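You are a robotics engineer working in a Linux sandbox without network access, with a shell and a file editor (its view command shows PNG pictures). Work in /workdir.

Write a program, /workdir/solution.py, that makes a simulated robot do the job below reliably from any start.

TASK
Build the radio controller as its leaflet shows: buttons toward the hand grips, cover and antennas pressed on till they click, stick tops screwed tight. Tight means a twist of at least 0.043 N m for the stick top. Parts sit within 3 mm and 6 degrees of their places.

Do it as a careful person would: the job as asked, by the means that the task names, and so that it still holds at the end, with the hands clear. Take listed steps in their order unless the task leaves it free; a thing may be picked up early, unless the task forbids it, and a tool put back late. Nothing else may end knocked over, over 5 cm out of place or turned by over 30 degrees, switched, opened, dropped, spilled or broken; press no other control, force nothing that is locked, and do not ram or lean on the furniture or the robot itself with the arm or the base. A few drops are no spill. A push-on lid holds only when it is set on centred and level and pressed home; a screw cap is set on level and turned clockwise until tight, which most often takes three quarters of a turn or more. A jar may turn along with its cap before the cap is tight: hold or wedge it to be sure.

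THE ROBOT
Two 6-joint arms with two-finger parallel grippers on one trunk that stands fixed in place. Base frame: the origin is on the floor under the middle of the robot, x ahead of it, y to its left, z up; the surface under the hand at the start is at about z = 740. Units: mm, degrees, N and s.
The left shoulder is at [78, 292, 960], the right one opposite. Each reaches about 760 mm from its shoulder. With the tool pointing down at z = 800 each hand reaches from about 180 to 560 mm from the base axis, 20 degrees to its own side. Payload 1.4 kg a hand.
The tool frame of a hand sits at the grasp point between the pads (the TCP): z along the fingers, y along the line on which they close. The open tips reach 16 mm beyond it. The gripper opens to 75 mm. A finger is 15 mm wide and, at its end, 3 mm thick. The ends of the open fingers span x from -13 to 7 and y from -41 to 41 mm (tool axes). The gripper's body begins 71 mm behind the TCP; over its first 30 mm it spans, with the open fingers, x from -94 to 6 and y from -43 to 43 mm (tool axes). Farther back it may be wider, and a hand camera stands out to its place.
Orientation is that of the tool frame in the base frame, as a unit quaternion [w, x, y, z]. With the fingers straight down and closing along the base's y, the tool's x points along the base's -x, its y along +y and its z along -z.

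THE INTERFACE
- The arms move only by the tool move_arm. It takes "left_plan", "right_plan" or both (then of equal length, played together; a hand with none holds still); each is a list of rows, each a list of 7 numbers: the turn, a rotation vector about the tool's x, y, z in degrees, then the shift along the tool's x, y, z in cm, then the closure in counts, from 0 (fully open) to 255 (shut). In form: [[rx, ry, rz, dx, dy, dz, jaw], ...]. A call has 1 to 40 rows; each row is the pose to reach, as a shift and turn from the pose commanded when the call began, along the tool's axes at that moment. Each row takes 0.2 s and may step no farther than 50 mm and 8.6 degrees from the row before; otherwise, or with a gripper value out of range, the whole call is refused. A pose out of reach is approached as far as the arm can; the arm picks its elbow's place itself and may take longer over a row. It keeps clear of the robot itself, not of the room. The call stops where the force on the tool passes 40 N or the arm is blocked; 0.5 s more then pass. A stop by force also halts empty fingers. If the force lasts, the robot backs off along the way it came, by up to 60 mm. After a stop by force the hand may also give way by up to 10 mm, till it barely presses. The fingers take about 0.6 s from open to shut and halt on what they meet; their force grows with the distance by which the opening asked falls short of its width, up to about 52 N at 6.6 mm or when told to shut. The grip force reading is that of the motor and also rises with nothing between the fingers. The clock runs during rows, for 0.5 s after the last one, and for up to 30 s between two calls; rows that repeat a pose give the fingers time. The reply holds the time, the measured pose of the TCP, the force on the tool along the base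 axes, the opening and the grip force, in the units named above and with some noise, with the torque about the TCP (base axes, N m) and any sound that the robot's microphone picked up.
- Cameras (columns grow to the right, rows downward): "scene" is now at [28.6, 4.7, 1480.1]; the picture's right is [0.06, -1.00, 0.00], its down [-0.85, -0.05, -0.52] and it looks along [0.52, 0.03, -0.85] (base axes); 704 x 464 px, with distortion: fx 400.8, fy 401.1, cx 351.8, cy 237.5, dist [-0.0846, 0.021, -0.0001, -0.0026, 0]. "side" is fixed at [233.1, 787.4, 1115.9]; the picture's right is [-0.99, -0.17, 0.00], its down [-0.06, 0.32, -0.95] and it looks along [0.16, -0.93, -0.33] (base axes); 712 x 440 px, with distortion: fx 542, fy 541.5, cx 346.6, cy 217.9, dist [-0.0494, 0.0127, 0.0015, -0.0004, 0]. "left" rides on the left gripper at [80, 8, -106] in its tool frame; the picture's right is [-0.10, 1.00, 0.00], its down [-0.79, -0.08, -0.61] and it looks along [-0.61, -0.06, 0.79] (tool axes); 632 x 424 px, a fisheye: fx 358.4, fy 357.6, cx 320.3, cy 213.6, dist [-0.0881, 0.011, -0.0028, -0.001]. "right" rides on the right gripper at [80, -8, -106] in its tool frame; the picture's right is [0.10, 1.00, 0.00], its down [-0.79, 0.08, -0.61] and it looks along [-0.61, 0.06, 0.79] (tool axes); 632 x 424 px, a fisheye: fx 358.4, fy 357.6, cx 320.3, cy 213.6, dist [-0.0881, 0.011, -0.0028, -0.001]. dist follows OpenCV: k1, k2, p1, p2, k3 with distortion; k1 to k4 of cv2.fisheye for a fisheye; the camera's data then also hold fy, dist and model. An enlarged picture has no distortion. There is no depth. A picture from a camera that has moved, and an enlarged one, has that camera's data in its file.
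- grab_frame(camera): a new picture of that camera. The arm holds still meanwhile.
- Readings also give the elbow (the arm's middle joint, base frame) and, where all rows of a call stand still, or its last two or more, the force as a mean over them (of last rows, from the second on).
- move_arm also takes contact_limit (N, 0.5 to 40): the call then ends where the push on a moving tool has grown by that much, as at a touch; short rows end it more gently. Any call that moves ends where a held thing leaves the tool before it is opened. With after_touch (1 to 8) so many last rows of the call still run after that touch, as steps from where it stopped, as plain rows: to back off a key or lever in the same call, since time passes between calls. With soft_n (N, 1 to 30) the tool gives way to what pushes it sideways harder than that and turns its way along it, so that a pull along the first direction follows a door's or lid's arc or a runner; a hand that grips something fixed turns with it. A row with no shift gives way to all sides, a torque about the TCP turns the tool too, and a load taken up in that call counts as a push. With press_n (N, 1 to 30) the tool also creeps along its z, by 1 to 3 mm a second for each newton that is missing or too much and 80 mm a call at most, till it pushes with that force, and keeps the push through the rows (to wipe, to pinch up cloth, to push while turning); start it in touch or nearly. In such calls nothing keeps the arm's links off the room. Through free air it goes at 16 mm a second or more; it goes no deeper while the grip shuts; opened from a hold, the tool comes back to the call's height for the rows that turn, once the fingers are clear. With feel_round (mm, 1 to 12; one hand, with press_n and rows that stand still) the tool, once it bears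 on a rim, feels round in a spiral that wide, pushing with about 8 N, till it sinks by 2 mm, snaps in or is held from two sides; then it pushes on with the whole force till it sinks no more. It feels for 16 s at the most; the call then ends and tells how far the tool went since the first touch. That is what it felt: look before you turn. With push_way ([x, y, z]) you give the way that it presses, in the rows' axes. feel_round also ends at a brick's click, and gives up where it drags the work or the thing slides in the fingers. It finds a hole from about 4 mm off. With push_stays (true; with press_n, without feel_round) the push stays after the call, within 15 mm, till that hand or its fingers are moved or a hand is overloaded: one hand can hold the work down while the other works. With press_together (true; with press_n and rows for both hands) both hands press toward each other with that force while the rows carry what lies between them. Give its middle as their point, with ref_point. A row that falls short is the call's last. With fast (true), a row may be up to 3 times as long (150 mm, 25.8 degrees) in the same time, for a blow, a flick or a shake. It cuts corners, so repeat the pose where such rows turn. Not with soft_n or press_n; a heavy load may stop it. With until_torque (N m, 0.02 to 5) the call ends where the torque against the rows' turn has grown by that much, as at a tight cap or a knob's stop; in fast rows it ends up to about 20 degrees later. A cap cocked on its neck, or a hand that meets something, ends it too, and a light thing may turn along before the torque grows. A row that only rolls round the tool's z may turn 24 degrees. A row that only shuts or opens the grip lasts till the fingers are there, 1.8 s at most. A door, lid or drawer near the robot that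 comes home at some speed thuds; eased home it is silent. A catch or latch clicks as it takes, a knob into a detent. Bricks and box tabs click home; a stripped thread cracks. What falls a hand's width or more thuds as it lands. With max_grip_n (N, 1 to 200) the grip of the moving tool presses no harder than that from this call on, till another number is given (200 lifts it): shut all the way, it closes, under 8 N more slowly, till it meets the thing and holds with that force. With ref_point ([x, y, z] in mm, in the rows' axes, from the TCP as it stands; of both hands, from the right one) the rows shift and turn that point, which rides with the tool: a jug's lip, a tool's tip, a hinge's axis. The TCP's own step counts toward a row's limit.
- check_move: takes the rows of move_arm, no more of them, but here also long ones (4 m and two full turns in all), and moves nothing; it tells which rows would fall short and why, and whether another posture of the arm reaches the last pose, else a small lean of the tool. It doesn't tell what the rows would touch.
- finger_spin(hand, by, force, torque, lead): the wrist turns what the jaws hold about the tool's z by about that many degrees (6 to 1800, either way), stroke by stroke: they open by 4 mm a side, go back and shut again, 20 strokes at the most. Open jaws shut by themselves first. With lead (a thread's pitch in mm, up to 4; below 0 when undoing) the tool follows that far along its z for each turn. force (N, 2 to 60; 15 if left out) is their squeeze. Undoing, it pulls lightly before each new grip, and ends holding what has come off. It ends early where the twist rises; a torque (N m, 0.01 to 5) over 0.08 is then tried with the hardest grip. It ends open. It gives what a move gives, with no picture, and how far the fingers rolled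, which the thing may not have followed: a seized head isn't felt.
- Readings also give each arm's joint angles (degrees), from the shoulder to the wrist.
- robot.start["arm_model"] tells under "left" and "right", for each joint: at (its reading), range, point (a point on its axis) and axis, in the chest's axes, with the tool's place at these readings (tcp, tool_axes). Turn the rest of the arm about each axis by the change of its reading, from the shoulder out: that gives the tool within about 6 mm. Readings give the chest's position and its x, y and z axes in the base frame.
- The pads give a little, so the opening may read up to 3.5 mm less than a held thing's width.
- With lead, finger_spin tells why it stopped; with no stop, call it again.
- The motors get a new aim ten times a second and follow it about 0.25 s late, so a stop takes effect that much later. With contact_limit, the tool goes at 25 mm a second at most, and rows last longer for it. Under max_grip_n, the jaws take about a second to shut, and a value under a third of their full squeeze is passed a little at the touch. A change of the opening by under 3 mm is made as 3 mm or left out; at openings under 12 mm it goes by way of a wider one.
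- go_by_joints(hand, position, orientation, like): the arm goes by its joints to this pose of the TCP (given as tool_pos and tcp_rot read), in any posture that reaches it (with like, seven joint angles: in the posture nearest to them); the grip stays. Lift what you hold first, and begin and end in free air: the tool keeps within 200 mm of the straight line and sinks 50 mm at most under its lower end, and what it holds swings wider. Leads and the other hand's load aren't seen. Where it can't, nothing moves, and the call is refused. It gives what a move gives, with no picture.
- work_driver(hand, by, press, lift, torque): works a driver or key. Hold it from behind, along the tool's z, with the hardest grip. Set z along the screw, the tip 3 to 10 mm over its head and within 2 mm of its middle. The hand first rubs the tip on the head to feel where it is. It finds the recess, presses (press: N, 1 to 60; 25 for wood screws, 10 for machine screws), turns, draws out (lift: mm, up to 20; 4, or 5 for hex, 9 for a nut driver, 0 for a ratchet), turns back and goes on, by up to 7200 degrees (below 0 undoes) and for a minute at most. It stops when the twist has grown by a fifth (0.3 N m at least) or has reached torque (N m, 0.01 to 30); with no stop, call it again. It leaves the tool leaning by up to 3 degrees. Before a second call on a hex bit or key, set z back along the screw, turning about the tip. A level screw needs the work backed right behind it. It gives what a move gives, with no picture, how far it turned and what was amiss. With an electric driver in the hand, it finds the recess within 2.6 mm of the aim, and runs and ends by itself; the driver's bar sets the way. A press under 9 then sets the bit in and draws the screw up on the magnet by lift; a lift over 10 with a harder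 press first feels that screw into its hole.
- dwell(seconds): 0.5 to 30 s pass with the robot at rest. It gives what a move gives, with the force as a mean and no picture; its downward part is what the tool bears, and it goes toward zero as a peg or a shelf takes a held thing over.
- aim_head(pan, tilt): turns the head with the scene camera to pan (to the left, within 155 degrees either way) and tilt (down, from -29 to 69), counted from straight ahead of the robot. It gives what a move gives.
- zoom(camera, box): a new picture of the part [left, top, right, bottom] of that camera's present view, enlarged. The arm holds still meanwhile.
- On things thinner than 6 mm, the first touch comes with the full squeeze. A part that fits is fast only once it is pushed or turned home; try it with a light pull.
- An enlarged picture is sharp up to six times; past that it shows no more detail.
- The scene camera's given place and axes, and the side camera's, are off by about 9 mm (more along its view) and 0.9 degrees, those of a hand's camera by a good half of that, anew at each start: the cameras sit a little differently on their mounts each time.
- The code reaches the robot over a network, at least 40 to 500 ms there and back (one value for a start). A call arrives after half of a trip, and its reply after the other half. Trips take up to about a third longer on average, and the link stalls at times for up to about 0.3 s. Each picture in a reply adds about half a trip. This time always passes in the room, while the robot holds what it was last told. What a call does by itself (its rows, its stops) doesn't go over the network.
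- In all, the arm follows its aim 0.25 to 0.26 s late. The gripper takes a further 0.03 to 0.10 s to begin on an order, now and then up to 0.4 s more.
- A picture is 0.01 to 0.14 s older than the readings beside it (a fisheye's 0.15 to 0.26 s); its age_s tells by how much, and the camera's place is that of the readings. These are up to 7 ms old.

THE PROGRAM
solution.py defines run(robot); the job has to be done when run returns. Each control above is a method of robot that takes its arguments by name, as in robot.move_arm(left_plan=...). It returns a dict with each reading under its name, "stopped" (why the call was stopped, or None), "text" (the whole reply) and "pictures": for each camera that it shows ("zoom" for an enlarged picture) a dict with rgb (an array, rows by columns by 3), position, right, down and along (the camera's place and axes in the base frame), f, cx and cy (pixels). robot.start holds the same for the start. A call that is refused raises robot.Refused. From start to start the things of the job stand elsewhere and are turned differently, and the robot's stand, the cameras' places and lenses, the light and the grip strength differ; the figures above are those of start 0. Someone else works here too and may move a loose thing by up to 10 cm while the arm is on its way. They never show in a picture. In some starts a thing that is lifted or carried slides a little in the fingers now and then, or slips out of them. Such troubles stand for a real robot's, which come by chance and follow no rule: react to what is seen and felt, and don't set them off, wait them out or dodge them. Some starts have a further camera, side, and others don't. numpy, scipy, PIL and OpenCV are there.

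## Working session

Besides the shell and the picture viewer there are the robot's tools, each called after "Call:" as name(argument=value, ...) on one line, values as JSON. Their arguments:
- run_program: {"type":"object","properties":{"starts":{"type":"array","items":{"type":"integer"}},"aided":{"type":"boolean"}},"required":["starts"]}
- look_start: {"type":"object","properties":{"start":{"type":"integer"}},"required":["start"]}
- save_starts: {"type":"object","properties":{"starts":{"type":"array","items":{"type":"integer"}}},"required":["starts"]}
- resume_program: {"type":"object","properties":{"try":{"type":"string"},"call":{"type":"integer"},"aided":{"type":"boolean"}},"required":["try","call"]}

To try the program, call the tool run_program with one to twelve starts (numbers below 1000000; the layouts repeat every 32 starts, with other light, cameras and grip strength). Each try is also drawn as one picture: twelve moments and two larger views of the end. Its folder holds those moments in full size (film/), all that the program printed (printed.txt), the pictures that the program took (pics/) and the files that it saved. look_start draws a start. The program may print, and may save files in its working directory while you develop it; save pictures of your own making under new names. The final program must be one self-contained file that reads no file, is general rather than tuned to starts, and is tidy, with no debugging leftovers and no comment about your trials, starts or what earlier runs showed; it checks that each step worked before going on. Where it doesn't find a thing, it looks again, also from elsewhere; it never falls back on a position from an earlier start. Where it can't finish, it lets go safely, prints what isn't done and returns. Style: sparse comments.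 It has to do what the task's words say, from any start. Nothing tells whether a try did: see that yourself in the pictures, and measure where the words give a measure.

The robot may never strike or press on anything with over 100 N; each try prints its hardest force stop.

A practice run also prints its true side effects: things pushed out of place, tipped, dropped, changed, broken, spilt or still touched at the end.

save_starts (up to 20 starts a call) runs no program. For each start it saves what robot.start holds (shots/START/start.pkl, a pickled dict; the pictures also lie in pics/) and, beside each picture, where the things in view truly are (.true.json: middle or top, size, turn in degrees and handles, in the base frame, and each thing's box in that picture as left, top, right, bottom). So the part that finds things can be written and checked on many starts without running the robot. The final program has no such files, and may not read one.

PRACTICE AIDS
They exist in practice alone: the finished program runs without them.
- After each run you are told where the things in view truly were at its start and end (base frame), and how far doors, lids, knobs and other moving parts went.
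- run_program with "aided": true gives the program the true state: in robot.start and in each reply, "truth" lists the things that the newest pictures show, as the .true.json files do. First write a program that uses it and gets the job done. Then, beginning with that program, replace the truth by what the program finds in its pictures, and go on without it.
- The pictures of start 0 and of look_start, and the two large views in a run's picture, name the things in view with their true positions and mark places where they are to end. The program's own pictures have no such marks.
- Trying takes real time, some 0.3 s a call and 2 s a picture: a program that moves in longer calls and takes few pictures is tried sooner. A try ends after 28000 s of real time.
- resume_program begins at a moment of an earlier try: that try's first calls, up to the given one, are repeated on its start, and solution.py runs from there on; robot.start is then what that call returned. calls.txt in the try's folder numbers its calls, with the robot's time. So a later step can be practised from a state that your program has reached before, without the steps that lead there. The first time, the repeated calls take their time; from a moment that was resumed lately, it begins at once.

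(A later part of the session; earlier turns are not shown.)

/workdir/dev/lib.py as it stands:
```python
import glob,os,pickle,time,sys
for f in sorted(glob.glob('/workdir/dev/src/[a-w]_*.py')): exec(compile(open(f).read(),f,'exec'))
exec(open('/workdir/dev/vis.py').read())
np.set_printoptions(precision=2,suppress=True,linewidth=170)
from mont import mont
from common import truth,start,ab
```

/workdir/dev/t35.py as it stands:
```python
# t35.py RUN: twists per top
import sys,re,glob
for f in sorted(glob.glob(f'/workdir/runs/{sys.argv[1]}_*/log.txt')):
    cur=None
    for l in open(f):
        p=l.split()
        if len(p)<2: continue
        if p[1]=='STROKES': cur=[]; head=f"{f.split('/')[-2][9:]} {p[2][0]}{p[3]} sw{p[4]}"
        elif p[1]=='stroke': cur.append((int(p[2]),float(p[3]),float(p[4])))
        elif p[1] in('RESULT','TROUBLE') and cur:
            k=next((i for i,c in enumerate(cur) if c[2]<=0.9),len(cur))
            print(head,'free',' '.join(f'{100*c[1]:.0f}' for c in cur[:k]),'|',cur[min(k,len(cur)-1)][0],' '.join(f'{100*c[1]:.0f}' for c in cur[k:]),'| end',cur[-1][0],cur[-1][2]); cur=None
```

```bash
cd /workdir/dev; cat src/k_job.py
```

```text
# --------------------------------------------------------------------- job

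LOOKOUTS = ((30, 260), (25, 380, 20), (55, 330), (0, 260), (0, 380, 20), (45, 420, 20), (-25, 300))
# Pushes in N, tried one after another.
REST, SLIDE, CLICK = (4,), (4, 8, 14), (8, 16, 22, 28, 33)
# Grip in N on a stick top, and the twist in N m that it must show, with a margin for the joints' friction.
SCREW_GRIP, TIGHT = 25, 0.075
# The cost of a way above which it is worth setting other parts aside.
AWKWARD = 9
SEATED = spread_of((0.25, 0.25, 0.15), (0.15, 0.15, 0.5))


class Step:
    """A part goes to a seat on a base, which it first touches `entry` mm above the seat."""

    def __init__(self, title, kind, base, seat, entry, pushes):
        self.title, self.kind, self.base, self.seat, self.entry, self.pushes = title, kind, base, flat(*seat), entry, pushes
        self.part, self.tries = None, 0

    def goal(self, part):
        """The seat's pose, turned as near to the part as fits."""
        T, period = self.base.pose() @ self.seat, part.shape.period or 1e-6
        return T @ flat(0, 0, period * round(yaw_of(inv(T) @ part.pose()) / period), 0)

    def error(self, part):
        return offset(self.goal(part), part.pose())

    def within(self, height, lean):
        error, aside = self.error(self.part), 2.2 if self.part.shape.period and not self.part.fast else 5
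        return norm(error[:2]) < aside and -THREAD - 2 < error[2] < height and norm(error[3:]) < lean

    def held(self):
        return self.part is not None and isinstance(self.part.parent, Arm)

    def entered(self):
        return self.within(self.entry - 2.3, 9)

    def seated(self):
        return self.within(1.8, 4)

    def done(self):
        return self.part is not None and self.part.built and (self.part.fast or self.pushes is SLIDE)


def steps_of_leaflet(world):
    shell, sides, depth = world.shell, ('red', 'blue'), DECK - FLOOR
    steps = [Step(f'{side} gimbal', side, shell, (*POCKETS[side], 0, FLOOR), depth, SLIDE) for side in sides]
    steps += [Step('battery', 'battery', shell, (*POCKETS['battery'], 90, FLOOR), depth, SLIDE),
              Step('radio module', 'module', shell, (*POCKETS['module'], 0, FLOOR), depth, SLIDE),
              Step('cover', 'cover', shell, (0, 0, 0, DECK), 11, CLICK)]
    steps += [Step(f'top of the {side} stick', 'top', world.all(side)[0], (0, 0, 0, SHOULDER + THREAD),
                   STEM_TIP - SHOULDER - THREAD, REST) for side in sides]
    return steps + [Step(f'antenna by the {side} stick', 'antenna', shell, (*peg, 0, DECK), 8.8, CLICK)
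                    for side, peg in zip(sides, PEGS)]


class Job:
    def __init__(self, robot):
        self.world = World(robot.start)
        self.eyes, self.motion = Eyes(robot, self.world), Motion(robot, self.world)
        self.steps = steps_of_leaflet(self.world)
        self.step = self.hold = self.origin = None

    def todo(self):
        return [step for step in self.steps if not step.done()]

    def park(self, hand):
        goal = berth(self.world, hand)
        if gap_between(self.world.arms[hand].pose(), goal)[0] > 25:
            self.motion.travel(hand, goal)

    def viewpoints(self, thing):
        """Cameras to look with: as they stand, then from near the thing's last place, then from all round."""
        yield from self.world.cameras
        places = [(hand, lookout(hand, *place)) for place, hand in grid(LOOKOUTS, HANDS)]
        if thing.placed:
            hands = sorted(HANDS, key=lambda hand: norm(thing.middle() - BASE[hand]))
            places[:0] = [(hand, lookout_over(hand, thing.middle())) for hand in hands]
        for hand, pose in places:
            try:
                self.park(other(hand))
                self.motion.travel(hand, pose)
            except Trouble:
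                continue
            yield from (hand, 'scene')

    def survey(self):
        world, landmarks = self.world, (self.world.shell, self.world.cover)
        for hand in HANDS:
            self.eyes.calibrate(hand)
        for camera in ('scene', *HANDS):
            self.eyes.scan(camera, landmarks)
        for hand in HANDS:
            with contextlib.suppress(Trouble):
                self.motion.travel(hand, lookout(hand, *LOOKOUTS[0]), 45)
            self.eyes.calibrate(hand)
        for camera in ('scene', *HANDS):
            self.eyes.scan(camera, landmarks)
        with contextlib.suppress(Stuck):
            self.seek(world.things)

    def seek(self, needed):
        """Look from one place after another till the needed things are found."""
        things = self.world.things
        for n, camera in enumerate(self.viewpoints(min(needed, key=lambda t: t.found))):
            self.eyes.scan(camera)
            if all(t.found for t in (things if n < 2 else needed)):
                return
            for thing in needed:
                thing.astray |= n > 2 and thing.placed and not thing.found and thing.kind in HOLDS
        raise Stuck(f'the {min(needed, key=lambda t: t.found).kind} is not to be seen')

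    def watch(self, camera, point, radius):
        """Track the shell and the parts in and over it. Each gets 1 if it fits, or else minus the share that should show."""
        world, view, signs = self.world, self.eyes.zoom(camera, point, radius), collections.defaultdict(int)
        things = filter(None, world.with_parts(world.shell) + [world.held(camera)]) if view else ()
        shares, anchored = {thing: self.eyes.shows(view, thing) for thing in things}, False
        for thing in sorted(shares, key=lambda t: -shares[t] * t.shape.size[0]):
            rigid = thing.fixed or thing is world.shell
            fits = shares[thing] > 0.1 and bool(self.eyes.track(view, thing, not (rigid and anchored)))
            signs[thing], anchored = 1 if fits else -min(shares[thing], 1), anchored or fits and rigid
        return signs

    def sees(self, hand, part):
        if part.parent is self.world.shell:
            return self.watch(hand, part.middle(), part.shape.radius + 40)[part] > 0
        return bool(self.eyes.track(self.eyes.zoom(hand, part.middle(), part.shape.radius + 14), part))

    def confirm(self, part):
        doubt = 0
        for camera in self.viewpoints(part):
            sign = self.watch(camera, part.middle(), part.shape.radius + 50)[part]
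            doubt -= sign
            if sign > 0 or doubt > 2.5:
                return sign > 0
        return False

    def inspect(self, part):
        """Look at a part that lies loose on the shell till it is known how it lies."""
        for camera in itertools.islice(self.viewpoints(part), 8):
            self.watch(camera, part.middle(), part.shape.radius + 50)
            if np.trace(self.world.expect(self.world.shell, part)[1][:3, :3]) < 2:
                return

    def audit(self, camera, newest):
        """Check that the newest part, and those that could have come loose, sit in their seats."""
        world = self.world
        if not world.shell.found:
            self.seek([world.shell])
        signs, covered = self.watch(camera, newest.middle(), 85), world.cover.built
        for step in self.steps:
            part = step.part
            if part and part.built and (part is newest or not covered):
                if signs[part] < (1 if part is newest else -0.6) and not self.confirm(part):
                    world.lose(part)
                part.built = part.found and step.seated()
                part.fixed = step.done()
                say('RESULT' if part is newest or not part.built else 'ok', part.kind, step.error(part), part.found, part.built, part.fast)
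                if part.fixed:
                    home = raised(step.goal(part), -THREAD * (part.kind == 'top'))
                    world.put(part, world.shell, inv(world.shell.pose()) @ home, SEATED)

    def headroom(self, part, tool):
        """How far the tool has to rise for the fingers to be clear of the part."""
        return max(part.heights().max() - apply(tool, PAD)[:, 2].min(), 0) + 8

    def reach_for(self, part, hold):
        """Bring the open fingers round a part."""
        world, motion, hand, arm = self.world, self.motion, hold.hand, self.world.arms[hold.hand]

        def tool(height):
            across = part.pose()[:3, :3] @ hold.grasp.across
            return frame(height * (UP - across[2] * across)) @ part.pose() @ hold.grasp.T

        def look():
            if not self.sees(hand, part):
                if not part.built:
                    world.lose(part)
                raise Trouble(f'the {part.kind} is not seen where it was')
        world.relabel(part, flat(0, 0, yaw_of(inv(part.pose()) @ hold.pose @ hold.twist), 0))
        self.park(other(hand))
        self.hold, clear = hold, self.headroom(part, tool(0))
        motion.travel(hand, tool(clear + 15), hold.opening())
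        before = [t.middle() for t in world.things]
        self.eyes.scan(hand)
        if not part.found or max(norm(t.middle() - p) for t, p in zip(world.things, before)) > 12:
            raise Trouble('things have been moved')
        for height in (clear, 0):
            world.jostle(world.shell if part.parent is world.shell else part, 1.5, 1.5)
            look()
            motion.follow(hand, [Space(world, hand).eased(tool(height))])
        look()
        for near in (2, 2, 2.5, 3.5, 5):
            say('before grip', offset(tool(0), arm.pose()))
            if gap_between(arm.pose(), tool(0))[0] < near:
                return
            motion.follow(hand, [tool(0)])
        raise Trouble(f'the fingers do not get round the {part.kind}')

    def take(self, step, hold):
        part, grasp, arm = step.part, hold.grasp, self.world.arms[hold.hand]
        say('PLAN take', part.kind, hold.hand, grasp.tilt, grasp.width, grasp.slack, grasp.skew, grasp.roll, round(hold.cost, 1), part.lies())
        self.reach_for(part, hold)
        self.motion.grip(hold.hand, 0)
        if not -5 < arm.gap - grasp.width < 2 + grasp.slack:
            raise Trouble(f'the fingers missed the {part.kind}')
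        self.hold = self.origin = Hold(0, hold.hand, grasp, part.pose(), np.eye(4), hold.spare)
        entered = step.entered()
        self.world.pinch(part, arm, grasp)
        if entered:
            return self.push_home(step)
        part.fast = False
        self.motion.rise(hold.hand, 22)

    def in_hand(self, part):
        """The hold on a part as it now sits in the fingers. One that can't be made out is only fit to set it down."""
        hand, grasp, gap = self.hold.hand, copy.copy(self.hold.grasp), part.parent.gap
        if not self.sees(hand, part) or abs(gap + 1 - grasp.width) > 3:
            grasp.width, grasp.slack = gap + 1, 1
        say('held', offset(grasp.T, inv(part.T)), gap, grasp.slack)
        if max(np.divide(gap_between(grasp.T, inv(part.T)), (4, 6))) > 1:
            grasp.T, grasp.slack = inv(part.T), min(grasp.slack, 1)
        return Hold(0, hand, grasp)

    def let_go(self, part):
        hand, arm = self.hold.hand, self.world.arms[self.hold.hand]
        self.motion.relax(hand)
        self.motion.grip(hand, self.hold.grasp.width + self.hold.spare)
        self.motion.rise(hand, self.headroom(part, arm.pose()) + 8)

    def set_down(self, part):
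        world, motion, hold, hand = self.world, self.motion, self.hold, self.hold.hand

        def tool(height):
            return raised(hold.pose @ hold.twist, height) @ inv(part.T)
        motion.travel(hand, tool(20))
        self.sees(hand, part)
        motion.follow(hand, [tool(-1)], 6, free=False)
        motion.press(hand, part.middle(), 2, 2)
        world.stand(part, hold.pose, 3, 3, LYING if lean_of(hold.pose) > 3 else STANDING)
        self.let_go(part)
        if not self.sees(hand, part):
            part.astray = True
            world.lose(part)

    def look_at_seat(self, step, radius=60):
        part, shell = step.part, self.world.shell
        point = (part.pose()[:3, 3] + apply(step.goal(part), (0, 0, step.entry + 10))) / 2
        signs = self.watch(self.hold.hand, point, max(radius, part.shape.radius + 15))
        if all(signs[thing] < 1 for thing in self.world.with_parts(shell)):
            self.world.lose(shell)
            raise Trouble('the shell is not seen where it was')

    def steer(self, step, height, pace, aside=(0, 0)):
        tool = step.goal(step.part) @ frame((*aside, height)) @ inv(step.part.T)
        self.motion.follow(self.hold.hand, [tool], pace, free=height > step.entry)

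    def enter(self, step):
        """Guide a held part by sight into the mouth of its seat."""
        world, hold, part, entry = self.world, self.hold, step.part, step.entry
        height = STEM_TIP if part is world.cover else entry + 22
        self.motion.travel(hold.hand, raised(hold.pose @ hold.twist, height) @ inv(part.T))
        world.jostle(world.shell, 1.5, 1)
        self.look_at_seat(step, 100)
        aside = np.zeros(2)
        for _ in range(5):
            for height in (10, 4):
                self.steer(step, entry + height, 8, aside)
                self.look_at_seat(step)
                say('hover', height, step.error(part))
            self.steer(step, entry - 4, 3, aside)
            for _ in range(2):
                say('in', step.error(part), part.parent.force)
                if not step.entered():
                    self.steer(step, entry - 5, 1.5, aside - 1.2 * unit(step.error(part)[:2]))
            world.jostle(world.shell, 0.5, 0.3)
            self.look_at_seat(step)
            say('seen', step.error(part))
            if step.entered():
                return
            aside = 0.6 * aside - 0.8 * unit(step.error(part)[:2])
        raise Trouble(f'the {step.title} does not find its seat')

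    def push(self, step):
        """Press harder and harder till the part clicks or is seen to be all the way down. Returns whether it is."""
        motion, part, hand, clicks = self.motion, step.part, self.hold.hand, self.motion.clicks
        self.steer(step, min(step.error(part)[2], 0) - 1.5, 3)
        for force in step.pushes:
            with contextlib.suppress(Trouble):
                motion.press(hand, part.middle(), force)
            say('press', force, part.parent.force, step.error(part))
            if motion.clicks > clicks or abs(part.parent.gap + 1 - self.hold.grasp.width) > 3:
                return motion.clicks > clicks
            if step.pushes is not CLICK or force == CLICK[-1]:
                motion.relax(hand)
                self.look_at_seat(step)
                say('depth', step.error(part))
                if step.error(part)[2] < 0.8:
                    return True
        return False

    def presume_seated(self, step):
        shell = self.world.shell
        self.world.put(step.part, shell, inv(shell.pose()) @ step.goal(step.part), spread_of(1.5, 2))
        step.part.built = True

    def push_home(self, step):
        world, part, hand = self.world, step.part, self.hold.hand
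        with contextlib.suppress(Trouble):
            part.fast |= self.push(step) and step.pushes is CLICK
            self.motion.relax(hand)
        dragged = min(norm(step.error(part)[:2]), 10)
        self.presume_seated(step)
        world.jostle(world.shell, 1 + dragged, 0.6 + dragged / 2)
        self.let_go(part)
        self.audit(hand, part)
        if not part.built or step.pushes is CLICK and not part.fast:
            raise Trouble(f'the {step.title} is not home yet')

    def screw(self, step):
        """Turn a stick top clockwise, at last in short strokes, till it is down and keeps taking the twist."""
        world, motion, top = self.world, self.motion, step.part
        hold, sweep = Planner(world, top).strokes()
        say('STROKES', hold.hand, hold.grasp.tilt, sweep, hold.cost)
        self.reach_for(top, hold)
        hand, end = hold.hand, yaw_of(top.pose()) - sweep

        def stroke(first, last):
            x, y, z = top.pose()[:3, 3]
            return [flat(x, y, end + angle, z - 1) @ hold.grasp.T for angle in np.linspace(first, last, 30)[1:]]

        def thread_left():
            return step.error(top)[2] + THREAD
        firm, turned, looked, loose = 0, 0, 0, [0]
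        while turned < 360 * (THREAD / PITCH + 3):
            motion.grip(hand, 0, SCREW_GRIP)
            if not -4 < world.arms[hand].gap - hold.grasp.width < 2:
                raise Trouble('the fingers missed the stick top')
            motion.follow(hand, stroke(sweep, 0), free=False)
            twist, turned = motion.twist(hand, top.middle()), turned + sweep
            top.T = raised(top.T, -np.clip(thread_left() - 0.3, 0, PITCH * sweep / 360))
            say('stroke', turned, round(twist, 3), round(thread_left(), 2), world.arms[hand].force, world.arms[hand].gap)
            motion.grip(hand, hold.opening())
            if twist > TIGHT or turned - looked > 400:
                looked = turned
                world.jostle(world.shell, 1, 1)
                world.loosen(top, spread_of((0.1, 0.1, 0.5), 0.1))
                self.sees(hand, top)
            if thread_left() > 0.9:
                loose.append(twist)
            else:
                proof = int(twist / max(TIGHT, np.median(loose) + 0.05))
                firm, sweep = firm + min(proof, 2) if proof > 0 else max(firm - 1, 0), min(sweep, 75)
            if firm >= 3:
                top.fast = True
                self.let_go(top)
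                return self.audit(hand, top)
            motion.follow(hand, stroke(0, sweep))
        raise Trouble('the stick top does not get tight')

    def deliver(self, step):
        """Bring a held part to its seat, or to a place from where it can be brought there, or else back."""
        part = step.part
        if not self.world.shell.found:
            self.seek([self.world.shell])
        if not step.entered():
            way = Planner(self.world, part).plan(step.goal(part), self.in_hand(part), step is self.todo()[0])
            self.hold = way.leave or self.origin
            say('PLAN leave', part.kind, way.final, way.cost, self.hold.cost, self.hold.pose[:3, 3])
            if not way.final:
                return self.set_down(part)
            self.enter(step)
        self.push_home(step)

    def clearing(self, step, budget):
        """A later step and a way to set its part aside, such that this step then costs less than the budget."""
        world, part, goal = self.world, step.part, step.goal(step.part)

        def distance(thing):
            return min(norm((thing.pose() - T)[:2, 3]) for T in (part.pose(), goal)) - thing.shape.size[2]
        near = sorted((t for t in world.things if t.kind in HOLDS.keys() - {step.kind} and t.found
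                       and t.parent is world.room and distance(t) < 140), key=distance)
        if not near or Planner(world, part, near).plan(goal).cost + 4 >= budget:
            return None
        for group in [[t] for t in near] + [near]:
            rest = budget - 2 - Planner(world, part, group).plan(goal).cost
            for thing in group if rest > 2 else ():
                later = next(s for s in self.todo() if s.kind == thing.kind)
                way = Planner(world, thing).plan(later.goal(thing), due=False)
                if way.take and way.take.cost + way.leave.cost < rest:
                    later.part = thing
                    return later, way

    def advance(self, step):
        """Do the next thing that a step needs."""
        world, ways = self.world, {}
        if step.held():
            return self.deliver(step)
        self.hold = None
        parts = [step.part] if step.part and step.part.built else [t for t in world.all(step.kind) if not t.built]
        self.seek([world.shell] + parts)
        for part in sorted(parts, key=lambda t: norm(step.error(t)[:3]) * (0.2 if t is step.part else 1)):
            if part.parent is world.shell and not part.built:
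                self.inspect(part)
            step.part = part
            part.built = step.seated() and (part.fast or step.pushes is not CLICK)
            if part.built:
                world.attach(part, world.shell)
                return self.audit('scene', part) if step.done() else self.screw(step)
            ways[part] = Planner(world, part).plan(step.goal(part))
            if ways[part].cost < AWKWARD:
                return self.take(step, ways[part].take)
        step.part, way = min(ways.items(), key=lambda pair: pair[1].cost)
        self.step, way = self.clearing(step, min(way.cost, 99)) or (step, way)
        if way.take:
            return self.take(self.step, way.take)
        step.tries += 6
        if step.part.astray:
            world.lose(step.part)
        with contextlib.suppress(Stuck):
            self.seek(world.things)
        raise Trouble(f'there is no way to get hold of the {step.title}')

    def recover(self, step):
        """After trouble, see what has become of the part, and draw the hand back."""
        world, motion, part, hand = self.world, self.motion, step.part, self.hold.hand
        arm = world.arms[hand]
        part.mishaps.append((hand, self.hold.tool()))
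        motion.relax(hand)
        if part.parent is arm and arm.gap < 3:
            if part.shape.period or norm(step.error(part)[:2]) > 8:
                world.lose(part)
            else:
                # A round part that fell right over its stem or peg has likely landed on it.
                self.presume_seated(step)
        elif part.parent is arm:
            if abs(arm.gap + 1 - self.hold.grasp.width) > 3:
                world.loosen(part, spread_in(part.T, (8, 1, 12), (3, 10, 5)))
                self.sees(hand, part)
            if step.entered():
                return
        elif motion.jaw[hand] == 255 and arm.gap > 3:
            motion.grip(hand, arm.gap + 8)
        motion.rise(hand, np.clip(TABLE + 80 - arm.pose()[2, 3], 12, 60))
        if part.built:
            self.audit(hand, part)

    def assemble(self):
        while todo := self.todo():
            self.step = max(todo, key=Step.held)
            self.step.tries += 1
            if self.step.tries > 30:
                raise Stuck(f'too many tries at the {self.step.title}')
            try:
                self.advance(self.step)
            except Trouble as trouble:
                print(f'{self.step.title}: {trouble}')
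                say('TROUBLE', trouble)
                with contextlib.suppress(Trouble):
                    if self.hold:
                        self.recover(self.step)

    def retire(self):
        """Put down what is still held, and take the hands away."""
        for step in self.steps:
            with contextlib.suppress(Trouble):
                if step.held():
                    if step.entered():
                        self.world.attach(step.part, self.world.shell)
                        self.let_go(step.part)
                    else:
                        self.hold = self.origin
                        self.set_down(step.part)
        for hand in HANDS * 2:
            with contextlib.suppress(Trouble):
                self.park(hand)


def run(robot):
    job = Job(robot)
    try:
        job.survey()
        job.assemble()
    except Stuck as reason:
        print(f'Stopped: {reason}.')
    finally:
        job.retire()
        todo = ', '.join(step.title for step in job.todo())
        print(f'Not done: {todo}.' if todo else 'The controller is built.')
```

```bash
cd /workdir/dev; cat lg.sh chk.sh show.py; ls ../runs | tail -30; for s in 160 168 186; do echo == $s; cat ../runs/024_start$s/printed.txt | head -20; done; ls ../runs/024_start160 | head
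```

```text
#!/bin/bash
# lg.sh RUN_startS a b [extra filter]
grep -v "as a mean\|\] match  " /workdir/runs/$1/log.txt | awk -F'[][]' -v a=$2 -v b=$3 '$2>=a && $2<=b' | grep -v "${4:-zzzz}" | sed 's/  */ /g; s/ 0\.[0-9]s$//' | cut -c1-170
#!/bin/bash
# chk.sh RUN: snaps, odd notes and last twists of each try
for d in /workdir/runs/$1_*; do echo "$(basename $d) snaps $(grep -c 'heard: snap' $d/log.txt) $(grep NOTE $d/log.txt | grep -v "heard: snap'\]" | cut -c1-120 | head -4)"; done
python /workdir/dev/t35.py $1 | sed 's/ free.*| \([0-9]* .*|\)/ \1/'
# show.py out.png run:call ...  : pictures of those calls, side by side
exec(open('lib.py').read()); exec(open('replay.py').read())
ims=[]; C={}
for a in sys.argv[2:]:
    d,ks=a.split(':'); C.setdefault(d,load_calls(d))
    for k in ks.split(','):
        p=list(fat(C[d][int(k)][2])['pictures'].values())[0]; im=p['rgb'][...,::-1]; s=400/max(im.shape); im=cv2.resize(im,None,fx=s,fy=s,interpolation=cv2.INTER_AREA)
        o=np.zeros((400,400,3),np.uint8); o[:im.shape[0],:im.shape[1]]=im; cv2.putText(o,f'{d}:{k}',(3,14),0,0.45,(0,255,255)); ims.append(o)
n=min(4,len(ims)); ims+=[0*ims[0]]*(-len(ims)%n)
cv2.imwrite('/workdir/view/'+sys.argv[1],np.vstack([np.hstack(ims[i:i+n]) for i in range(0,len(ims),n)]))
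022_start17
022_start22
022_start4
022_start5
022_start6
022_start8
023_start129
023_start131
023_start133
023_start135
023_start146
023_start147
023_start148
023_start149
023_start151
023_start155
023_start157
023_start158
024_start160
024_start162
024_start164
024_start166
024_start168
024_start169
024_start170
024_start172
024_start173
024_start175
024_start186
024_start188
== 160
radio module: the fingers missed the module
The controller is built.
== 168
top of the blue stick: the top of the blue stick is not home yet
The controller is built.
== 186
red gimbal: things have been moved
red gimbal: the red is not seen where it was
red gimbal: the red is not seen where it was
red gimbal: the red is not seen where it was
The controller is built.
calls.pkl
calls.txt
film
film.png
log.txt
pics
printed.txt
solution.py
```

```bash
cd /workdir/dev; grep -n "TROUBLE" ../runs/024_start160/log.txt ../runs/024_start168/log.txt ../runs/024_start186/log.txt | cut -c1-200
```

```text
../runs/024_start160/log.txt:183:[145] TROUBLE the fingers missed the module
../runs/024_start168/log.txt:498:[359] TROUBLE the top of the blue stick is not home yet
../runs/024_start186/log.txt:66:[45] TROUBLE things have been moved
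../runs/024_start186/log.txt:79:[58] TROUBLE the red is not seen where it was
../runs/024_start186/log.txt:93:[71] TROUBLE the red is not seen where it was
../runs/024_start186/log.txt:105:[80] TROUBLE the red is not seen where it was
```

```bash
cd /workdir/dev; ./lg.sh 024_start160 130 165; echo ======; ./lg.sh 024_start168 335 375
```

```text
[134] track shell e0.86 c1.00 seen1.14 [407.13 96.62 740.01] yaw -44.0 lean 0.0
[134] track battery e0.92 c1.00 seen0.77 [407.12 96.66 745.06] yaw 45.2 lean 0.3
[134] track blue e0.76 c0.97 seen0.78 [440.46 64.37 744.74] yaw -134.0 lean 0.2
[134] track red e0.77 c0.99 seen0.76 [374.21 128.66 744.85] yaw -43.9 lean 0.2
[134] ok red [-0. 0.18 -0.08 -0.06 -0.18 0.15] True True False
[134] ok blue [ 0.05 0.21 -0.16 -0.14 -0.06 0. ] True True False
[134] RESULT battery [ 0.06 0.04 0.14 -0.04 -0.35 -0.84] True True False
[135] scan scene missing [] leaflet 1.49
[135] plan module 4.0 1.3s
[135] PLAN take module right 36 44 0 0 0 1.9 False
[135] route right to [ 604.66 -122.48 805.85] n19 top 842
[139] track module e0.91 c1.00 seen1.00 [ 610.91 -122.21 739.99] yaw -98.0 lean 0.0
[139] scan right missing [] leaflet 1.49
[140] track module e0.93 c1.00 seen1.00 [ 610.83 -122.15 739.99] yaw -98.3 lean 0.0
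[142] track module e0.87 c1.00 seen1.00 [ 610.08 -120.02 739.99] yaw -97.9 lean 0.0
[144] track module e0.86 c0.97 seen1.00 [ 610.43 -119.71 740. ] yaw -97.8 lean 0.0
[144] before grip [ 0.39 -0.34 -1.36 0.15 0.03 0.12]
[145] TROUBLE the fingers missed the module
[149] track module e0.96 c1.00 seen1.00 [ 624.07 -105.9 739.96] yaw -112.4 lean 0.1
[149] scan scene missing [] leaflet 1.49
[149] plan module 3.6 2.1s
[149] PLAN take module right 36 44 0 0 0 1.5 False
[149] route right to [ 618.66 -103.64 805.82] n6 top 821
[153] track antenna e0.89 c0.80 seen0.91 [611.8 12.64 748. ] yaw -0.0 lean 0.0
[153] scan right missing [] leaflet 1.49
[154] track module e0.95 c1.00 seen1.00 [ 623.17 -105.2 739.98] yaw -113.0 lean 0.2
[156] track module e0.90 c1.00 seen1.00 [ 624. -105.04 740. ] yaw -113.1 lean 0.2
[158] track module e0.84 c0.94 seen1.00 [ 624.02 -104.73 739.98] yaw -113.0 lean 0.2
[158] before grip [-2.15 -0.51 -1.72 0.12 -0.39 0.19]
[159] before grip [ 1.5 0.19 0.36 0.01 0.21 -0.03]
[162] track module e0.87 c0.94 seen0.91 [ 625.8 -101.76 761.4 ] yaw -112.7 lean 1.5
[162] held [ 0.92 -1.77 0.19 0.37 1.7 -0.1 ] 42.8 0
[162] plan module 2.1 1.2s
[162] PLAN leave module True 2.080156315365909 2.080156315365909 [440.35 129.2 744.94]
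[162] route right to [437.18 123.32 810.89] n17 top 839
[165] track shell e0.89 c1.00 seen0.86 [410.38 97.86 740.06] yaw -43.9 lean 0.0
[165] track module e0.82 c0.80 seen0.91 [439. 129.81 777.04] yaw -43.6 lean 1.1
[165] track battery e0.95 c1.00 seen0.78 [410.33 97.94 744.99] yaw 45.5 lean 0.0
[165] track blue e0.82 c0.91 seen0.67 [443.66 65.66 744.85] yaw -133.8 lean 0.1
[165] track red e0.83 c1.00 seen0.66 [377.35 129.88 744.98] yaw -43.9 lean 0.1
======
[336] track top e0.82 c1.00 seen1.00 [ 443.61 -651.21 740. ] yaw 75.0 lean 0.0
[338] track top e0.83 c1.00 seen1.00 [ 443.4 -651.12 740.01] yaw 75.0 lean 0.0
[338] before grip [-0.56 -1.44 -0.69 -0.01 -0.07 -0.07]
[341] track top e0.76 c1.00 seen0.71 [ 447.44 -650.59 761.98] yaw 75.2 lean 0.5
[341] held [-0.48 -0.11 -0.48 -0.22 0.17 0.15] 13.3 0
[341] plan top 1.3
[341] PLAN leave top True 1.347181670099348 1.347181670099348 [ 439.43 -339.5 785.06]
[341] route right to [ 436.38 -344.98 832.06] n24 top 842
[344] track cover e0.93 c0.61 seen0.93 [ 432.12 -385.16 756.19] yaw 80.8 lean 0.1
[344] track shell e0.75 c1.00 seen0.69 [ 432.66 -385.36 739.96] yaw 80.6 lean 0.1
[344] track module e0.91 c1.00 seen0.80 [ 390.41 -378.34 744.84] yaw -99.4 lean 0.2
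[344] track top e0.73 c1.00 seen1.00 [ 425.02 -430.82 781.28] yaw 89.8 lean 0.1
[344] track top e0.78 c1.00 seen0.67 [ 439.19 -340.98 809.63] yaw 60.4 lean 0.8
[344] track red none [ 425.07 -430.51 745.03] yaw 80.4 lean 0.1
[346] track cover e0.90 c0.52 seen0.72 [ 432.59 -385.64 756.18] yaw 80.7 lean 0.1
[346] track shell e0.75 c1.00 seen0.50 [ 432.8 -385.82 739.96] yaw 80.5 lean 0.1
[346] track module e0.95 c1.00 seen0.59 [ 390.57 -378.75 744.82] yaw -99.5 lean 0.2
[346] track top e0.75 c1.00 seen0.67 [ 440.77 -340.34 799.31] yaw 60.2 lean 0.2
[346] hover 10 [ 0.03 -0.2 14.27 -0.09 -0.02 -0. ]
[348] track cover e0.91 c0.54 seen0.72 [ 432.69 -385.85 756.16] yaw 80.7 lean 0.1
[348] track shell e0.75 c1.00 seen0.48 [ 432.85 -385.93 739.96] yaw 80.5 lean 0.1
[348] track module e0.94 c1.00 seen0.60 [ 390.61 -378.85 744.81] yaw -99.6 lean 0.2
[348] track top e0.77 c1.00 seen0.67 [ 440.69 -340.45 793.38] yaw 60.3 lean 0.4
[348] hover 4 [-0.02 -0.05 8.34 -0.08 0.16 -0. ]
[349] in [-0.06 0.21 0.36 0.16 -0.1 -0. ] [-0.6 -0.2 0.9]
[349] in [-0.06 0.21 0.36 0.16 -0.1 -0. ] [-0.6 -0.2 0.9]
[350] track cover e0.89 c0.56 seen0.71 [ 432.72 -385.99 756.15] yaw 80.6 lean 0.1
[350] track shell e0.74 c1.00 seen0.45 [ 432.84 -386.17 739.96] yaw 80.4 lean 0.1
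[350] track module e0.95 c1.00 seen0.59 [ 390.65 -379.05 744.8 ] yaw -99.6 lean 0.2
[350] track top e0.75 c1.00 seen0.66 [ 440.71 -340.49 785.59] yaw 60.3 lean 0.1
[350] seen [ 0.15 0.07 0.55 -0. -0.09 0. ]
[352] press 4 [3.4 1.7 4.6] [ 0.01 0.78 -1.49 0.28 0.09 0. ]
[354] track cover e0.89 c0.56 seen0.71 [ 432.76 -386.04 756.14] yaw 80.6 lean 0.1
[354] track shell e0.75 c1.00 seen0.45 [ 432.93 -386.18 739.96] yaw 80.4 lean 0.1
[354] track module e0.94 c1.00 seen0.59 [ 390.69 -379.06 744.79] yaw -99.6 lean 0.2
[354] track top e0.73 c1.00 seen0.64 [ 440.45 -341.06 784.59] yaw 60.6 lean 0.3
[354] depth [-0.47 0.1 -0.45 0.1 0.15 -0. ]
[359] track cover e0.93 c0.63 seen0.93 [ 432.81 -385.19 756.13] yaw 80.7 lean 0.1
[359] track shell e0.75 c1.00 seen0.63 [ 433.07 -385.28 739.95] yaw 80.5 lean 0.1
[359] track module e0.91 c1.00 seen0.81 [ 390.82 -378.24 744.78] yaw -99.5 lean 0.2
[359] track top e0.88 c1.00 seen1.00 [ 440.97 -338.97 784.2 ] yaw 60.6 lean 3.8
[359] track top e0.71 c1.00 seen0.77 [ 425.38 -430.72 781.27] yaw 89.7 lean 0.2
[359] track blue e0.66 c1.00 seen0.19 [ 441.3 -340.16 744.71] yaw 80.4 lean 0.2
[359] track red none [ 425.81 -430.43 745. ] yaw 80.3 lean 0.1
[359] RESULT top [ 1.01 0.5 -0.83 1.43 -3.78 -0. ] True False False
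[359] TROUBLE the top of the blue stick is not home yet
[362] scan scene missing [] leaflet 1.05
[363] track cover e0.93 c1.00 seen1.27 [ 432.92 -385.59 756.12] yaw 80.6 lean 0.1
[363] track shell e0.91 c1.00 seen0.78 [ 432.91 -385.53 739.96] yaw 80.4 lean 0.1
[363] track module e0.92 c1.00 seen0.73 [ 390.69 -378.48 744.82] yaw -99.6 lean 0.2
[363] track top e0.78 c1.00 seen1.00 [ 425.24 -430.93 781.44] yaw 89.7 lean 0.2
[363] track top e0.69 c1.00 seen0.87 [ 440.59 -339.65 786.02] yaw 60.7 lean 2.7
[363] track blue e0.55 c1.00 seen0.16 [ 440.75 -340.57 745.02] yaw 80.5 lean 0.3
[363] track red none [ 425.3 -430.67 745. ] yaw 80.3 lean 0.1
[363] STROKES right 8 210 1.1244700668259804
[363] route right to [ 441.11 -343.53 842.75] n12 top 858
[366] scan right missing [] leaflet 1.05
[367] track cover e0.93 c1.00 seen0.74 [ 433.32 -385.51 756.13] yaw 80.4 lean 0.1
[367] track shell e0.79 c1.00 seen0.38 [ 433.39 -386.04 739.95] yaw 80.4 lean 0.0
[367] track top e0.74 c1.00 seen1.00 [ 441.12 -340.76 785.68] yaw 104.9 lean 1.9
[367] track module e0.95 c1.00 seen0.33 [ 391.22 -379.17 744.81] yaw -99.7 lean 0.2
[367] track blue e0.68 c1.00 seen0.14 [ 441.39 -341.47 744.98] yaw 80.3 lean 0.3
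[369] track cover e0.90 c1.00 seen0.74 [ 433.56 -385.3 756.12] yaw 80.3 lean 0.1
[369] track shell e0.78 c1.00 seen0.31 [ 433.58 -385.27 739.96] yaw 80.3 lean 0.0
[369] track top e0.77 c1.00 seen1.00 [ 441.26 -339.88 785.63] yaw 104.9 lean 1.5
[369] track module e0.95 c1.00 seen0.32 [ 391.19 -378.26 744.81] yaw -99.7 lean 0.2
[369] track blue e0.65 c1.00 seen0.15 [ 441.36 -340.51 744.95] yaw 80.3 lean 0.3
[371] track cover e0.89 c1.00 seen0.69 [ 433.37 -385.21 756.12] yaw 80.5 lean 0.1
[371] track shell e0.78 c1.00 seen0.28 [ 433.4 -385.13 739.96] yaw 80.4 lean 0.0
[371] track top e0.76 c1.00 seen1.00 [ 441.2 -339.7 785.61] yaw 104.9 lean 1.2
[371] track module e0.96 c1.00 seen0.31 [ 391.11 -378.01 744.8 ] yaw -99.7 lean 0.2
[371] track blue e0.67 c1.00 seen0.14 [ 441.25 -340.2 744.93] yaw 80.3 lean 0.2
[371] before grip [-0.42 -0.66 1.2 0.05 -0.16 0.04]
[374] stroke 210 -0.002 4.08 [ 0.6 0.7 -2.2] 13.6
```

```bash
cd /workdir/dev; ./lg.sh 024_start186 36 100
```

```text
[36] track cover e0.91 c0.99 seen0.81 [390.87 52.8 740.02] yaw -50.7 lean 0.0
[36] scan right missing [] leaflet 1.20
[37] scan scene missing [] leaflet 1.20
[38] scan scene missing [] leaflet 1.20
[38] plan red 1.2
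[38] PLAN take red left -12 40 0 0 0 0.2 False
[38] route right to [ 276.66 -261.8 970. ] n15 top 999
[40] route left to [223.03 277.05 824.63] n13 top 1001
[44] track red none [223.72 276.79 740. ] yaw -20.3 lean 0.0
[45] identify red True [171.34 245.89 740. ] yaw 65.0 lean 0.0
[45] scan left missing [] leaflet 1.20
[45] TROUBLE things have been moved
[49] track cover e0.94 c0.69 seen1.36 [390.88 52.75 740.02] yaw -50.7 lean 0.0
[50] track antenna e0.93 c0.88 seen1.00 [580.51 26.35 748. ] yaw -0.0 lean 0.0
[50] scan scene missing [] leaflet 1.20
[50] plan red 6.9 1.2s
[50] PLAN take red left -24 40 8.037173501428562 14 0 2.3 False
[50] route left to [187.77 240.83 824.53] n8 top 840
[53] scan left missing [] leaflet 1.20
[54] track red e0.68 c0.65 seen1.00 [171.54 244.28 740. ] yaw -25.3 lean 0.0
[56] track red e0.66 c0.58 seen1.00 [171.05 243.89 740. ] yaw -25.4 lean 0.0
[58] track red none [171.05 243.89 740. ] yaw -25.4 lean 0.0
[58] TROUBLE the red is not seen where it was
[62] track cover e0.94 c0.71 seen1.23 [390.96 52.81 740.02] yaw -50.6 lean 0.0
[63] identify red True [171.31 244.5 740. ] yaw 65.1 lean 0.0
[63] scan scene missing [] leaflet 1.20
[63] plan red 7.6 1.1s
[63] PLAN take red left -24 40 8.037173501428562 14 0 3.1 False
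[63] route left to [187.76 239.48 824.53] n4 top 835
[66] scan left missing [] leaflet 1.20
[67] track red e0.66 c0.58 seen1.00 [171.53 244.51 740.01] yaw -25.0 lean 0.0
[69] track red e0.66 c0.58 seen1.00 [171.63 244.57 740. ] yaw -25.2 lean 0.0
[71] track red none [171.63 244.57 740. ] yaw -25.2 lean 0.0
[71] TROUBLE the red is not seen where it was
[75] track cover e0.94 c0.70 seen1.28 [391.08 52.75 740.02] yaw -50.7 lean 0.0
[76] identify red True [171.51 244.49 740. ] yaw 65.1 lean 0.0
[76] scan scene missing [] leaflet 1.20
[76] plan red 8.5 1.2s
[76] PLAN take red left -12 40 12.279936849077366 28 0 3.7 False
[76] route left to [182.57 238.98 824.63] n6 top 835
[79] scan left missing [] leaflet 1.20
[80] track red none [171.51 244.49 740. ] yaw -24.9 lean 0.0
[80] TROUBLE the red is not seen where it was
[84] track cover e0.94 c0.71 seen1.41 [391.08 52.76 740.02] yaw -50.7 lean 0.0
[85] track antenna e0.93 c0.88 seen1.00 [580.7 26.36 748. ] yaw -0.0 lean 0.0
[86] identify red True [171.51 244.58 740. ] yaw 64.9 lean 0.0
[86] scan scene missing [] leaflet 1.20
[86] plan red 8.8 1.2s
[86] PLAN take red left -35 40 8.037173501428562 14 0 3.9 False
[86] route left to [192.28 240.44 823.8 ] n8 top 839
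[89] scan left missing [] leaflet 1.20
[90] track red e0.82 c0.83 seen1.00 [171.51 244.54 740. ] yaw -25.3 lean 0.0
[92] track red e0.82 c0.83 seen1.00 [171.11 244.03 740. ] yaw -25.4 lean 0.0
[94] track red e0.76 c0.73 seen1.00 [171. 243.8 740. ] yaw -25.4 lean 0.0
[94] before grip [ 0.46 1.03 0.62 -0.14 0.27 0.14]
[97] track red e0.93 c0.99 seen0.84 [184.31 239.02 759.73] yaw -10.4 lean 0.8
[97] held [ 0.72 1.97 0.47 -8.59 0.58 12.17] 38.9 8.037173501428562
[97] plan red 4.9
[97] PLAN leave red False 4.8902754903284045 2.4068017983380656 [289. 77. 740.]
[97] route left to [286.6 72.88 788.34] n29 top 818
[100] track red e0.95 c0.83 seen0.84 [287.64 76.37 758.05] yaw -119.7 lean 0.4
```

```bash
cd /workdir/dev; awk 'NR>=1' ../runs/024_start186/calls.txt | sed -n 1,5p | cut -c1-200; grep -n "" ../runs/024_start186/calls.txt | awk -F't *=? *' '{print}' | sed -n 60,110p | cut -c1-140
```

```text
1 0.1 s zoom
2 0.4 s zoom
3 0.6 s grab_frame
4 0.7 s zoom
5 1.0 s zoom
60:60 34.2 s move_arm
61:61 34.2 s grab_frame
62:62 34.4 s zoom
63:63 34.5 s zoom
64:64 37.0 s move_arm
65:65 37.8 s move_arm
66:66 37.8 s grab_frame
67:67 37.9 s zoom
68:68 39.2 s move_arm
69:69 39.3 s zoom
70:70 41.1 s move_arm
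71:71 41.2 s zoom
72:72 43.0 s move_arm
73:73 45.1 s move_arm
74:74 45.2 s grab_frame
75:75 45.3 s zoom
76:76 45.5 s zoom
77:77 48.5 s move_arm
78:78 49.3 s move_arm
79:79 49.3 s grab_frame
80:80 49.5 s zoom
81:81 51.2 s move_arm
82:82 52.2 s move_arm
83:83 52.2 s grab_frame
84:84 52.4 s zoom
85:85 52.5 s zoom
86:86 52.7 s zoom
87:87 55.8 s move_arm
88:88 56.6 s move_arm
89:89 56.7 s grab_frame
90:90 56.8 s zoom
91:91 57.9 s move_arm
92:92 57.9 s zoom
93:93 59.8 s move_arm
94:94 59.9 s zoom
95:95 61.7 s move_arm
96:96 63.2 s move_arm
97:97 63.3 s zoom
98:98 68.7 s move_arm
99:99 69.5 s move_arm
100:100 69.5 s zoom
101:101 71.2 s move_arm
102:102 72.1 s move_arm
103:103 73.7 s move_arm
104:104 74.8 s move_arm
105:105 76.8 s move_arm
106:106 76.8 s zoom
107:107 77.0 s grab_frame
108:108 77.2 s zoom
109:109 77.3 s zoom
110:110 83.9 s move_arm
```

```bash
cd /workdir/dev; cat replay.py; cut -c1-140 ../runs/024_start160/calls.txt | awk '{print}' | sed -n 150,215p
```

```text
# replay(run_dir, upto): re-run the current src against the recorded replies; returns the job at that call
class Done(BaseException): pass
class Refused(Exception): pass
def load_calls(d):
    out=[]
    with open(f'/workdir/runs/{d}/calls.pkl','rb') as f:
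        while True:
            try: out.append(pickle.load(f))
            except EOFError: return out
def fat(r):
    r=dict(r); r['pictures']={k:dict(p,rgb=cv2.imdecode(p['rgb'],1)) for k,p in r['pictures'].items()}; return r
class Replay:
    Refused=Refused
    def __init__(s,d,upto=None):
        s.calls=load_calls(d); s.start=fat(s.calls[0][2]); s.k=0; s.upto=upto or len(s.calls)-1
    def __getattr__(s,name):
        def call(**k):
            if s.k>=s.upto: raise Done()
            s.k+=1; n,a,r=s.calls[s.k]
            if n!=name: print('diverged at',s.k,n,name); raise Done()
            if isinstance(r,str): raise Refused(r)
            return fat(r)
        return call
def replay(d,upto=None):
    src=open(f'/workdir/runs/{d}/solution.py').read().replace("open('log.txt','w')","open('/tmp/log.txt','w')").replace("open('calls.pkl','wb')","open('/dev/null','wb')")
    g={}; exec(compile(src,d,'exec'),g); jobs=[]; init=g['Job'].__init__
    def i2(self,*a): init(self,*a); jobs.append(self)
    g['Job'].__init__=i2
    try: g['run'](Replay(d,upto))
    except Done: pass
    jobs[0].g=g; return jobs[0]
def modern(d,upto):
    """replayed job whose objects use the current source"""
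    import io
    with contextlib.redirect_stdout(io.StringIO()): j=replay(d,upto)
    w=j.world
    for o in [j,w,j.eyes,j.motion,w.room]+w.nodes+j.steps: o.__class__=globals()[type(o).__name__]
    for t in w.things+[w.leaflet]:
        t.shape=SHAPES[t.kind]
        for k,v in vars(Thing(t.kind,w.room)).items(): vars(t).setdefault(k,v)
    j.calls=j.eyes.robot._r.calls
    return j
def view_of(j,k):
    n,a,r=j.calls[k]; p=list(fat(r)['pictures'].values())[0]
    return j.eyes.view(a['camera'],p if n=='zoom' else straighten(p))
150 144.5 s move_arm
151 145.4 s move_arm
152 145.5 s grab_frame
153 145.7 s zoom
154 145.9 s zoom
155 147.2 s move_arm
156 147.3 s zoom
157 148.8 s move_arm
158 148.9 s zoom
159 149.9 s move_arm
160 151.1 s move_arm
161 152.8 s move_arm
162 152.8 s zoom
163 158.4 s move_arm
164 159.2 s move_arm
165 159.3 s zoom
166 160.6 s move_arm
167 160.8 s zoom
168 161.9 s move_arm
169 162.0 s zoom
170 163.5 s move_arm
171 163.6 s zoom
172 165.1 s move_arm
173 166.6 s move_arm
174 168.2 s move_arm
175 168.3 s zoom
176 170.2 s move_arm
177 171.8 s move_arm
178 173.0 s move_arm
179 174.6 s move_arm
180 174.7 s zoom
181 175.2 s grab_frame
182 180.3 s move_arm
183 181.1 s move_arm
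184 186.1 s move_arm
185 186.9 s move_arm
186 187.0 s grab_frame
187 187.2 s zoom
188 187.5 s zoom
189 188.7 s move_arm
190 188.8 s zoom
191 190.3 s move_arm
192 190.4 s zoom
193 192.3 s move_arm
194 193.9 s move_arm
195 194.1 s zoom
196 198.1 s move_arm
197 198.9 s move_arm
198 199.0 s zoom
199 201.0 s move_arm
200 201.1 s zoom
201 202.2 s move_arm
202 202.3 s zoom
203 203.8 s move_arm
204 203.8 s zoom
205 205.4 s move_arm
206 206.8 s move_arm
207 208.2 s move_arm
208 209.9 s move_arm
209 211.6 s move_arm
210 213.0 s move_arm
211 214.6 s move_arm
212 214.7 s zoom
213 215.2 s grab_frame
214 220.1 s move_arm
215 221.0 s move_arm
```

```bash
cd /workdir/dev; cat src/x_log.py | cut -c1-220; sed -n 136,150p ../runs/024_start160/calls.txt; OMP_NUM_THREADS=1 python show.py odd1.png 024_start160:140,142,144,149 024_start186:54,56,58,90
```

```text
import pickle, time, traceback, sys
np.set_printoptions(precision=2,suppress=True,linewidth=170)
_LOG=open('log.txt','w'); _CALLS=[]
def say(*a):
    print(f'[{len(_CALLS)}]',*a,file=_LOG); _LOG.flush()
def notes(r): return [t for t in r['text'].split('\n') if not t.startswith(('left_','right_','chest','t:','head')) and 'joints allow' not in t and 'as a mean' not in t and 'stops so far' not in t]
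def _slim(r):
    r=dict(r); r['pictures']={k:dict(p,rgb=cv2.imencode('.png',p['rgb'])[1]) for k,p in (r.get('pictures') or {}).items()}; return r
class Tap:
    def __init__(s,robot): s._r=robot; s.start=robot.start; s.Refused=robot.Refused; s._f=open('calls.pkl','wb'); pickle.dump(('start',{},_slim(robot.start)),s._f)
    def __getattr__(s,name):
        def call(**k):
            try: r=getattr(s._r,name)(**k)
            except s.Refused as e: say('REFUSED',name,e); pickle.dump((name,k,str(e)),s._f); raise
            _CALLS.append(name); pickle.dump((name,k,_slim(r)),s._f); s._f.flush()
            if name not in('zoom','grab_frame') and notes(r): say('NOTE',name,notes(r))
            return r
        return call
def _wrap(cls,name,fmt):
    f=getattr(cls,name)
    def g(self,*a,**k):
        t=time.process_time(); r=f(self,*a,**k); m=fmt(self,r,*a,**k)
        if m: say(name,m,f'{time.process_time()-t:.1f}s')
        return r
    setattr(cls,name,g)
def _fit(f): return 'none' if f is None else f'e{f.edges:.2f} c{f.colour:.2f} seen{f.seen:.2f}'
def _at(t): T=t.pose(); return f'{T[:3,3]} yaw {yaw_of(T):.1f} lean {lean_of(T):.1f}'
_wrap(Eyes,'match',lambda s,r,v,t,st,reach,*a:f'   {t.kind} n{len(st)} r{reach:.0f} {_fit(r)}' if not convincing(r,0.62) or len(a)<2 else None)
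_wrap(Eyes,'track',lambda s,r,v,t,*a:f'{t.kind} {_fit(r)} {_at(t)}')
_wrap(Eyes,'identify',lambda s,r,v,t,*a:f'{t.kind} {r} {_at(t)}')
_wrap(Eyes,'calibrate',lambda s,r,h:f'{h} {r} {s.world.cameras[h].T[:3,3]}')
_wrap(Eyes,'scan',lambda s,r,n,*a:f'{n} missing {[t.kind for t in s.world.things if not t.found]} leaflet {s.leaflet_score:.2f}')
_wrap(Eyes,'find_fallen',lambda s,r,n,v,t:f'{n} {t.kind} {t.found} {_at(t)}')
_wrap(Eyes,'any_pose',lambda s,r,v,t,p,reach:f'{t.kind} {p} {_fit(r)}')
_wrap(Planner,'plan',lambda s,r,*a,**k:f'{s.part.kind} {r.cost:.1f}')
_wrap(Space,'route',lambda s,r,g,*k:f'{s.hand} to {g[:3,3]} '+(f'n{len(r)} top {max(T[2,3] for T in r):.0f}' if r else 'NONE'))
136 130.0 s move_arm
137 130.8 s move_arm
138 130.9 s grab_frame
139 131.1 s zoom
140 131.3 s zoom
141 132.9 s move_arm
142 133.0 s zoom
143 134.5 s move_arm
144 134.6 s zoom
145 136.2 s move_arm
146 137.8 s move_arm
147 140.0 s move_arm
148 140.1 s grab_frame
149 140.3 s zoom
150 144.5 s move_arm
```

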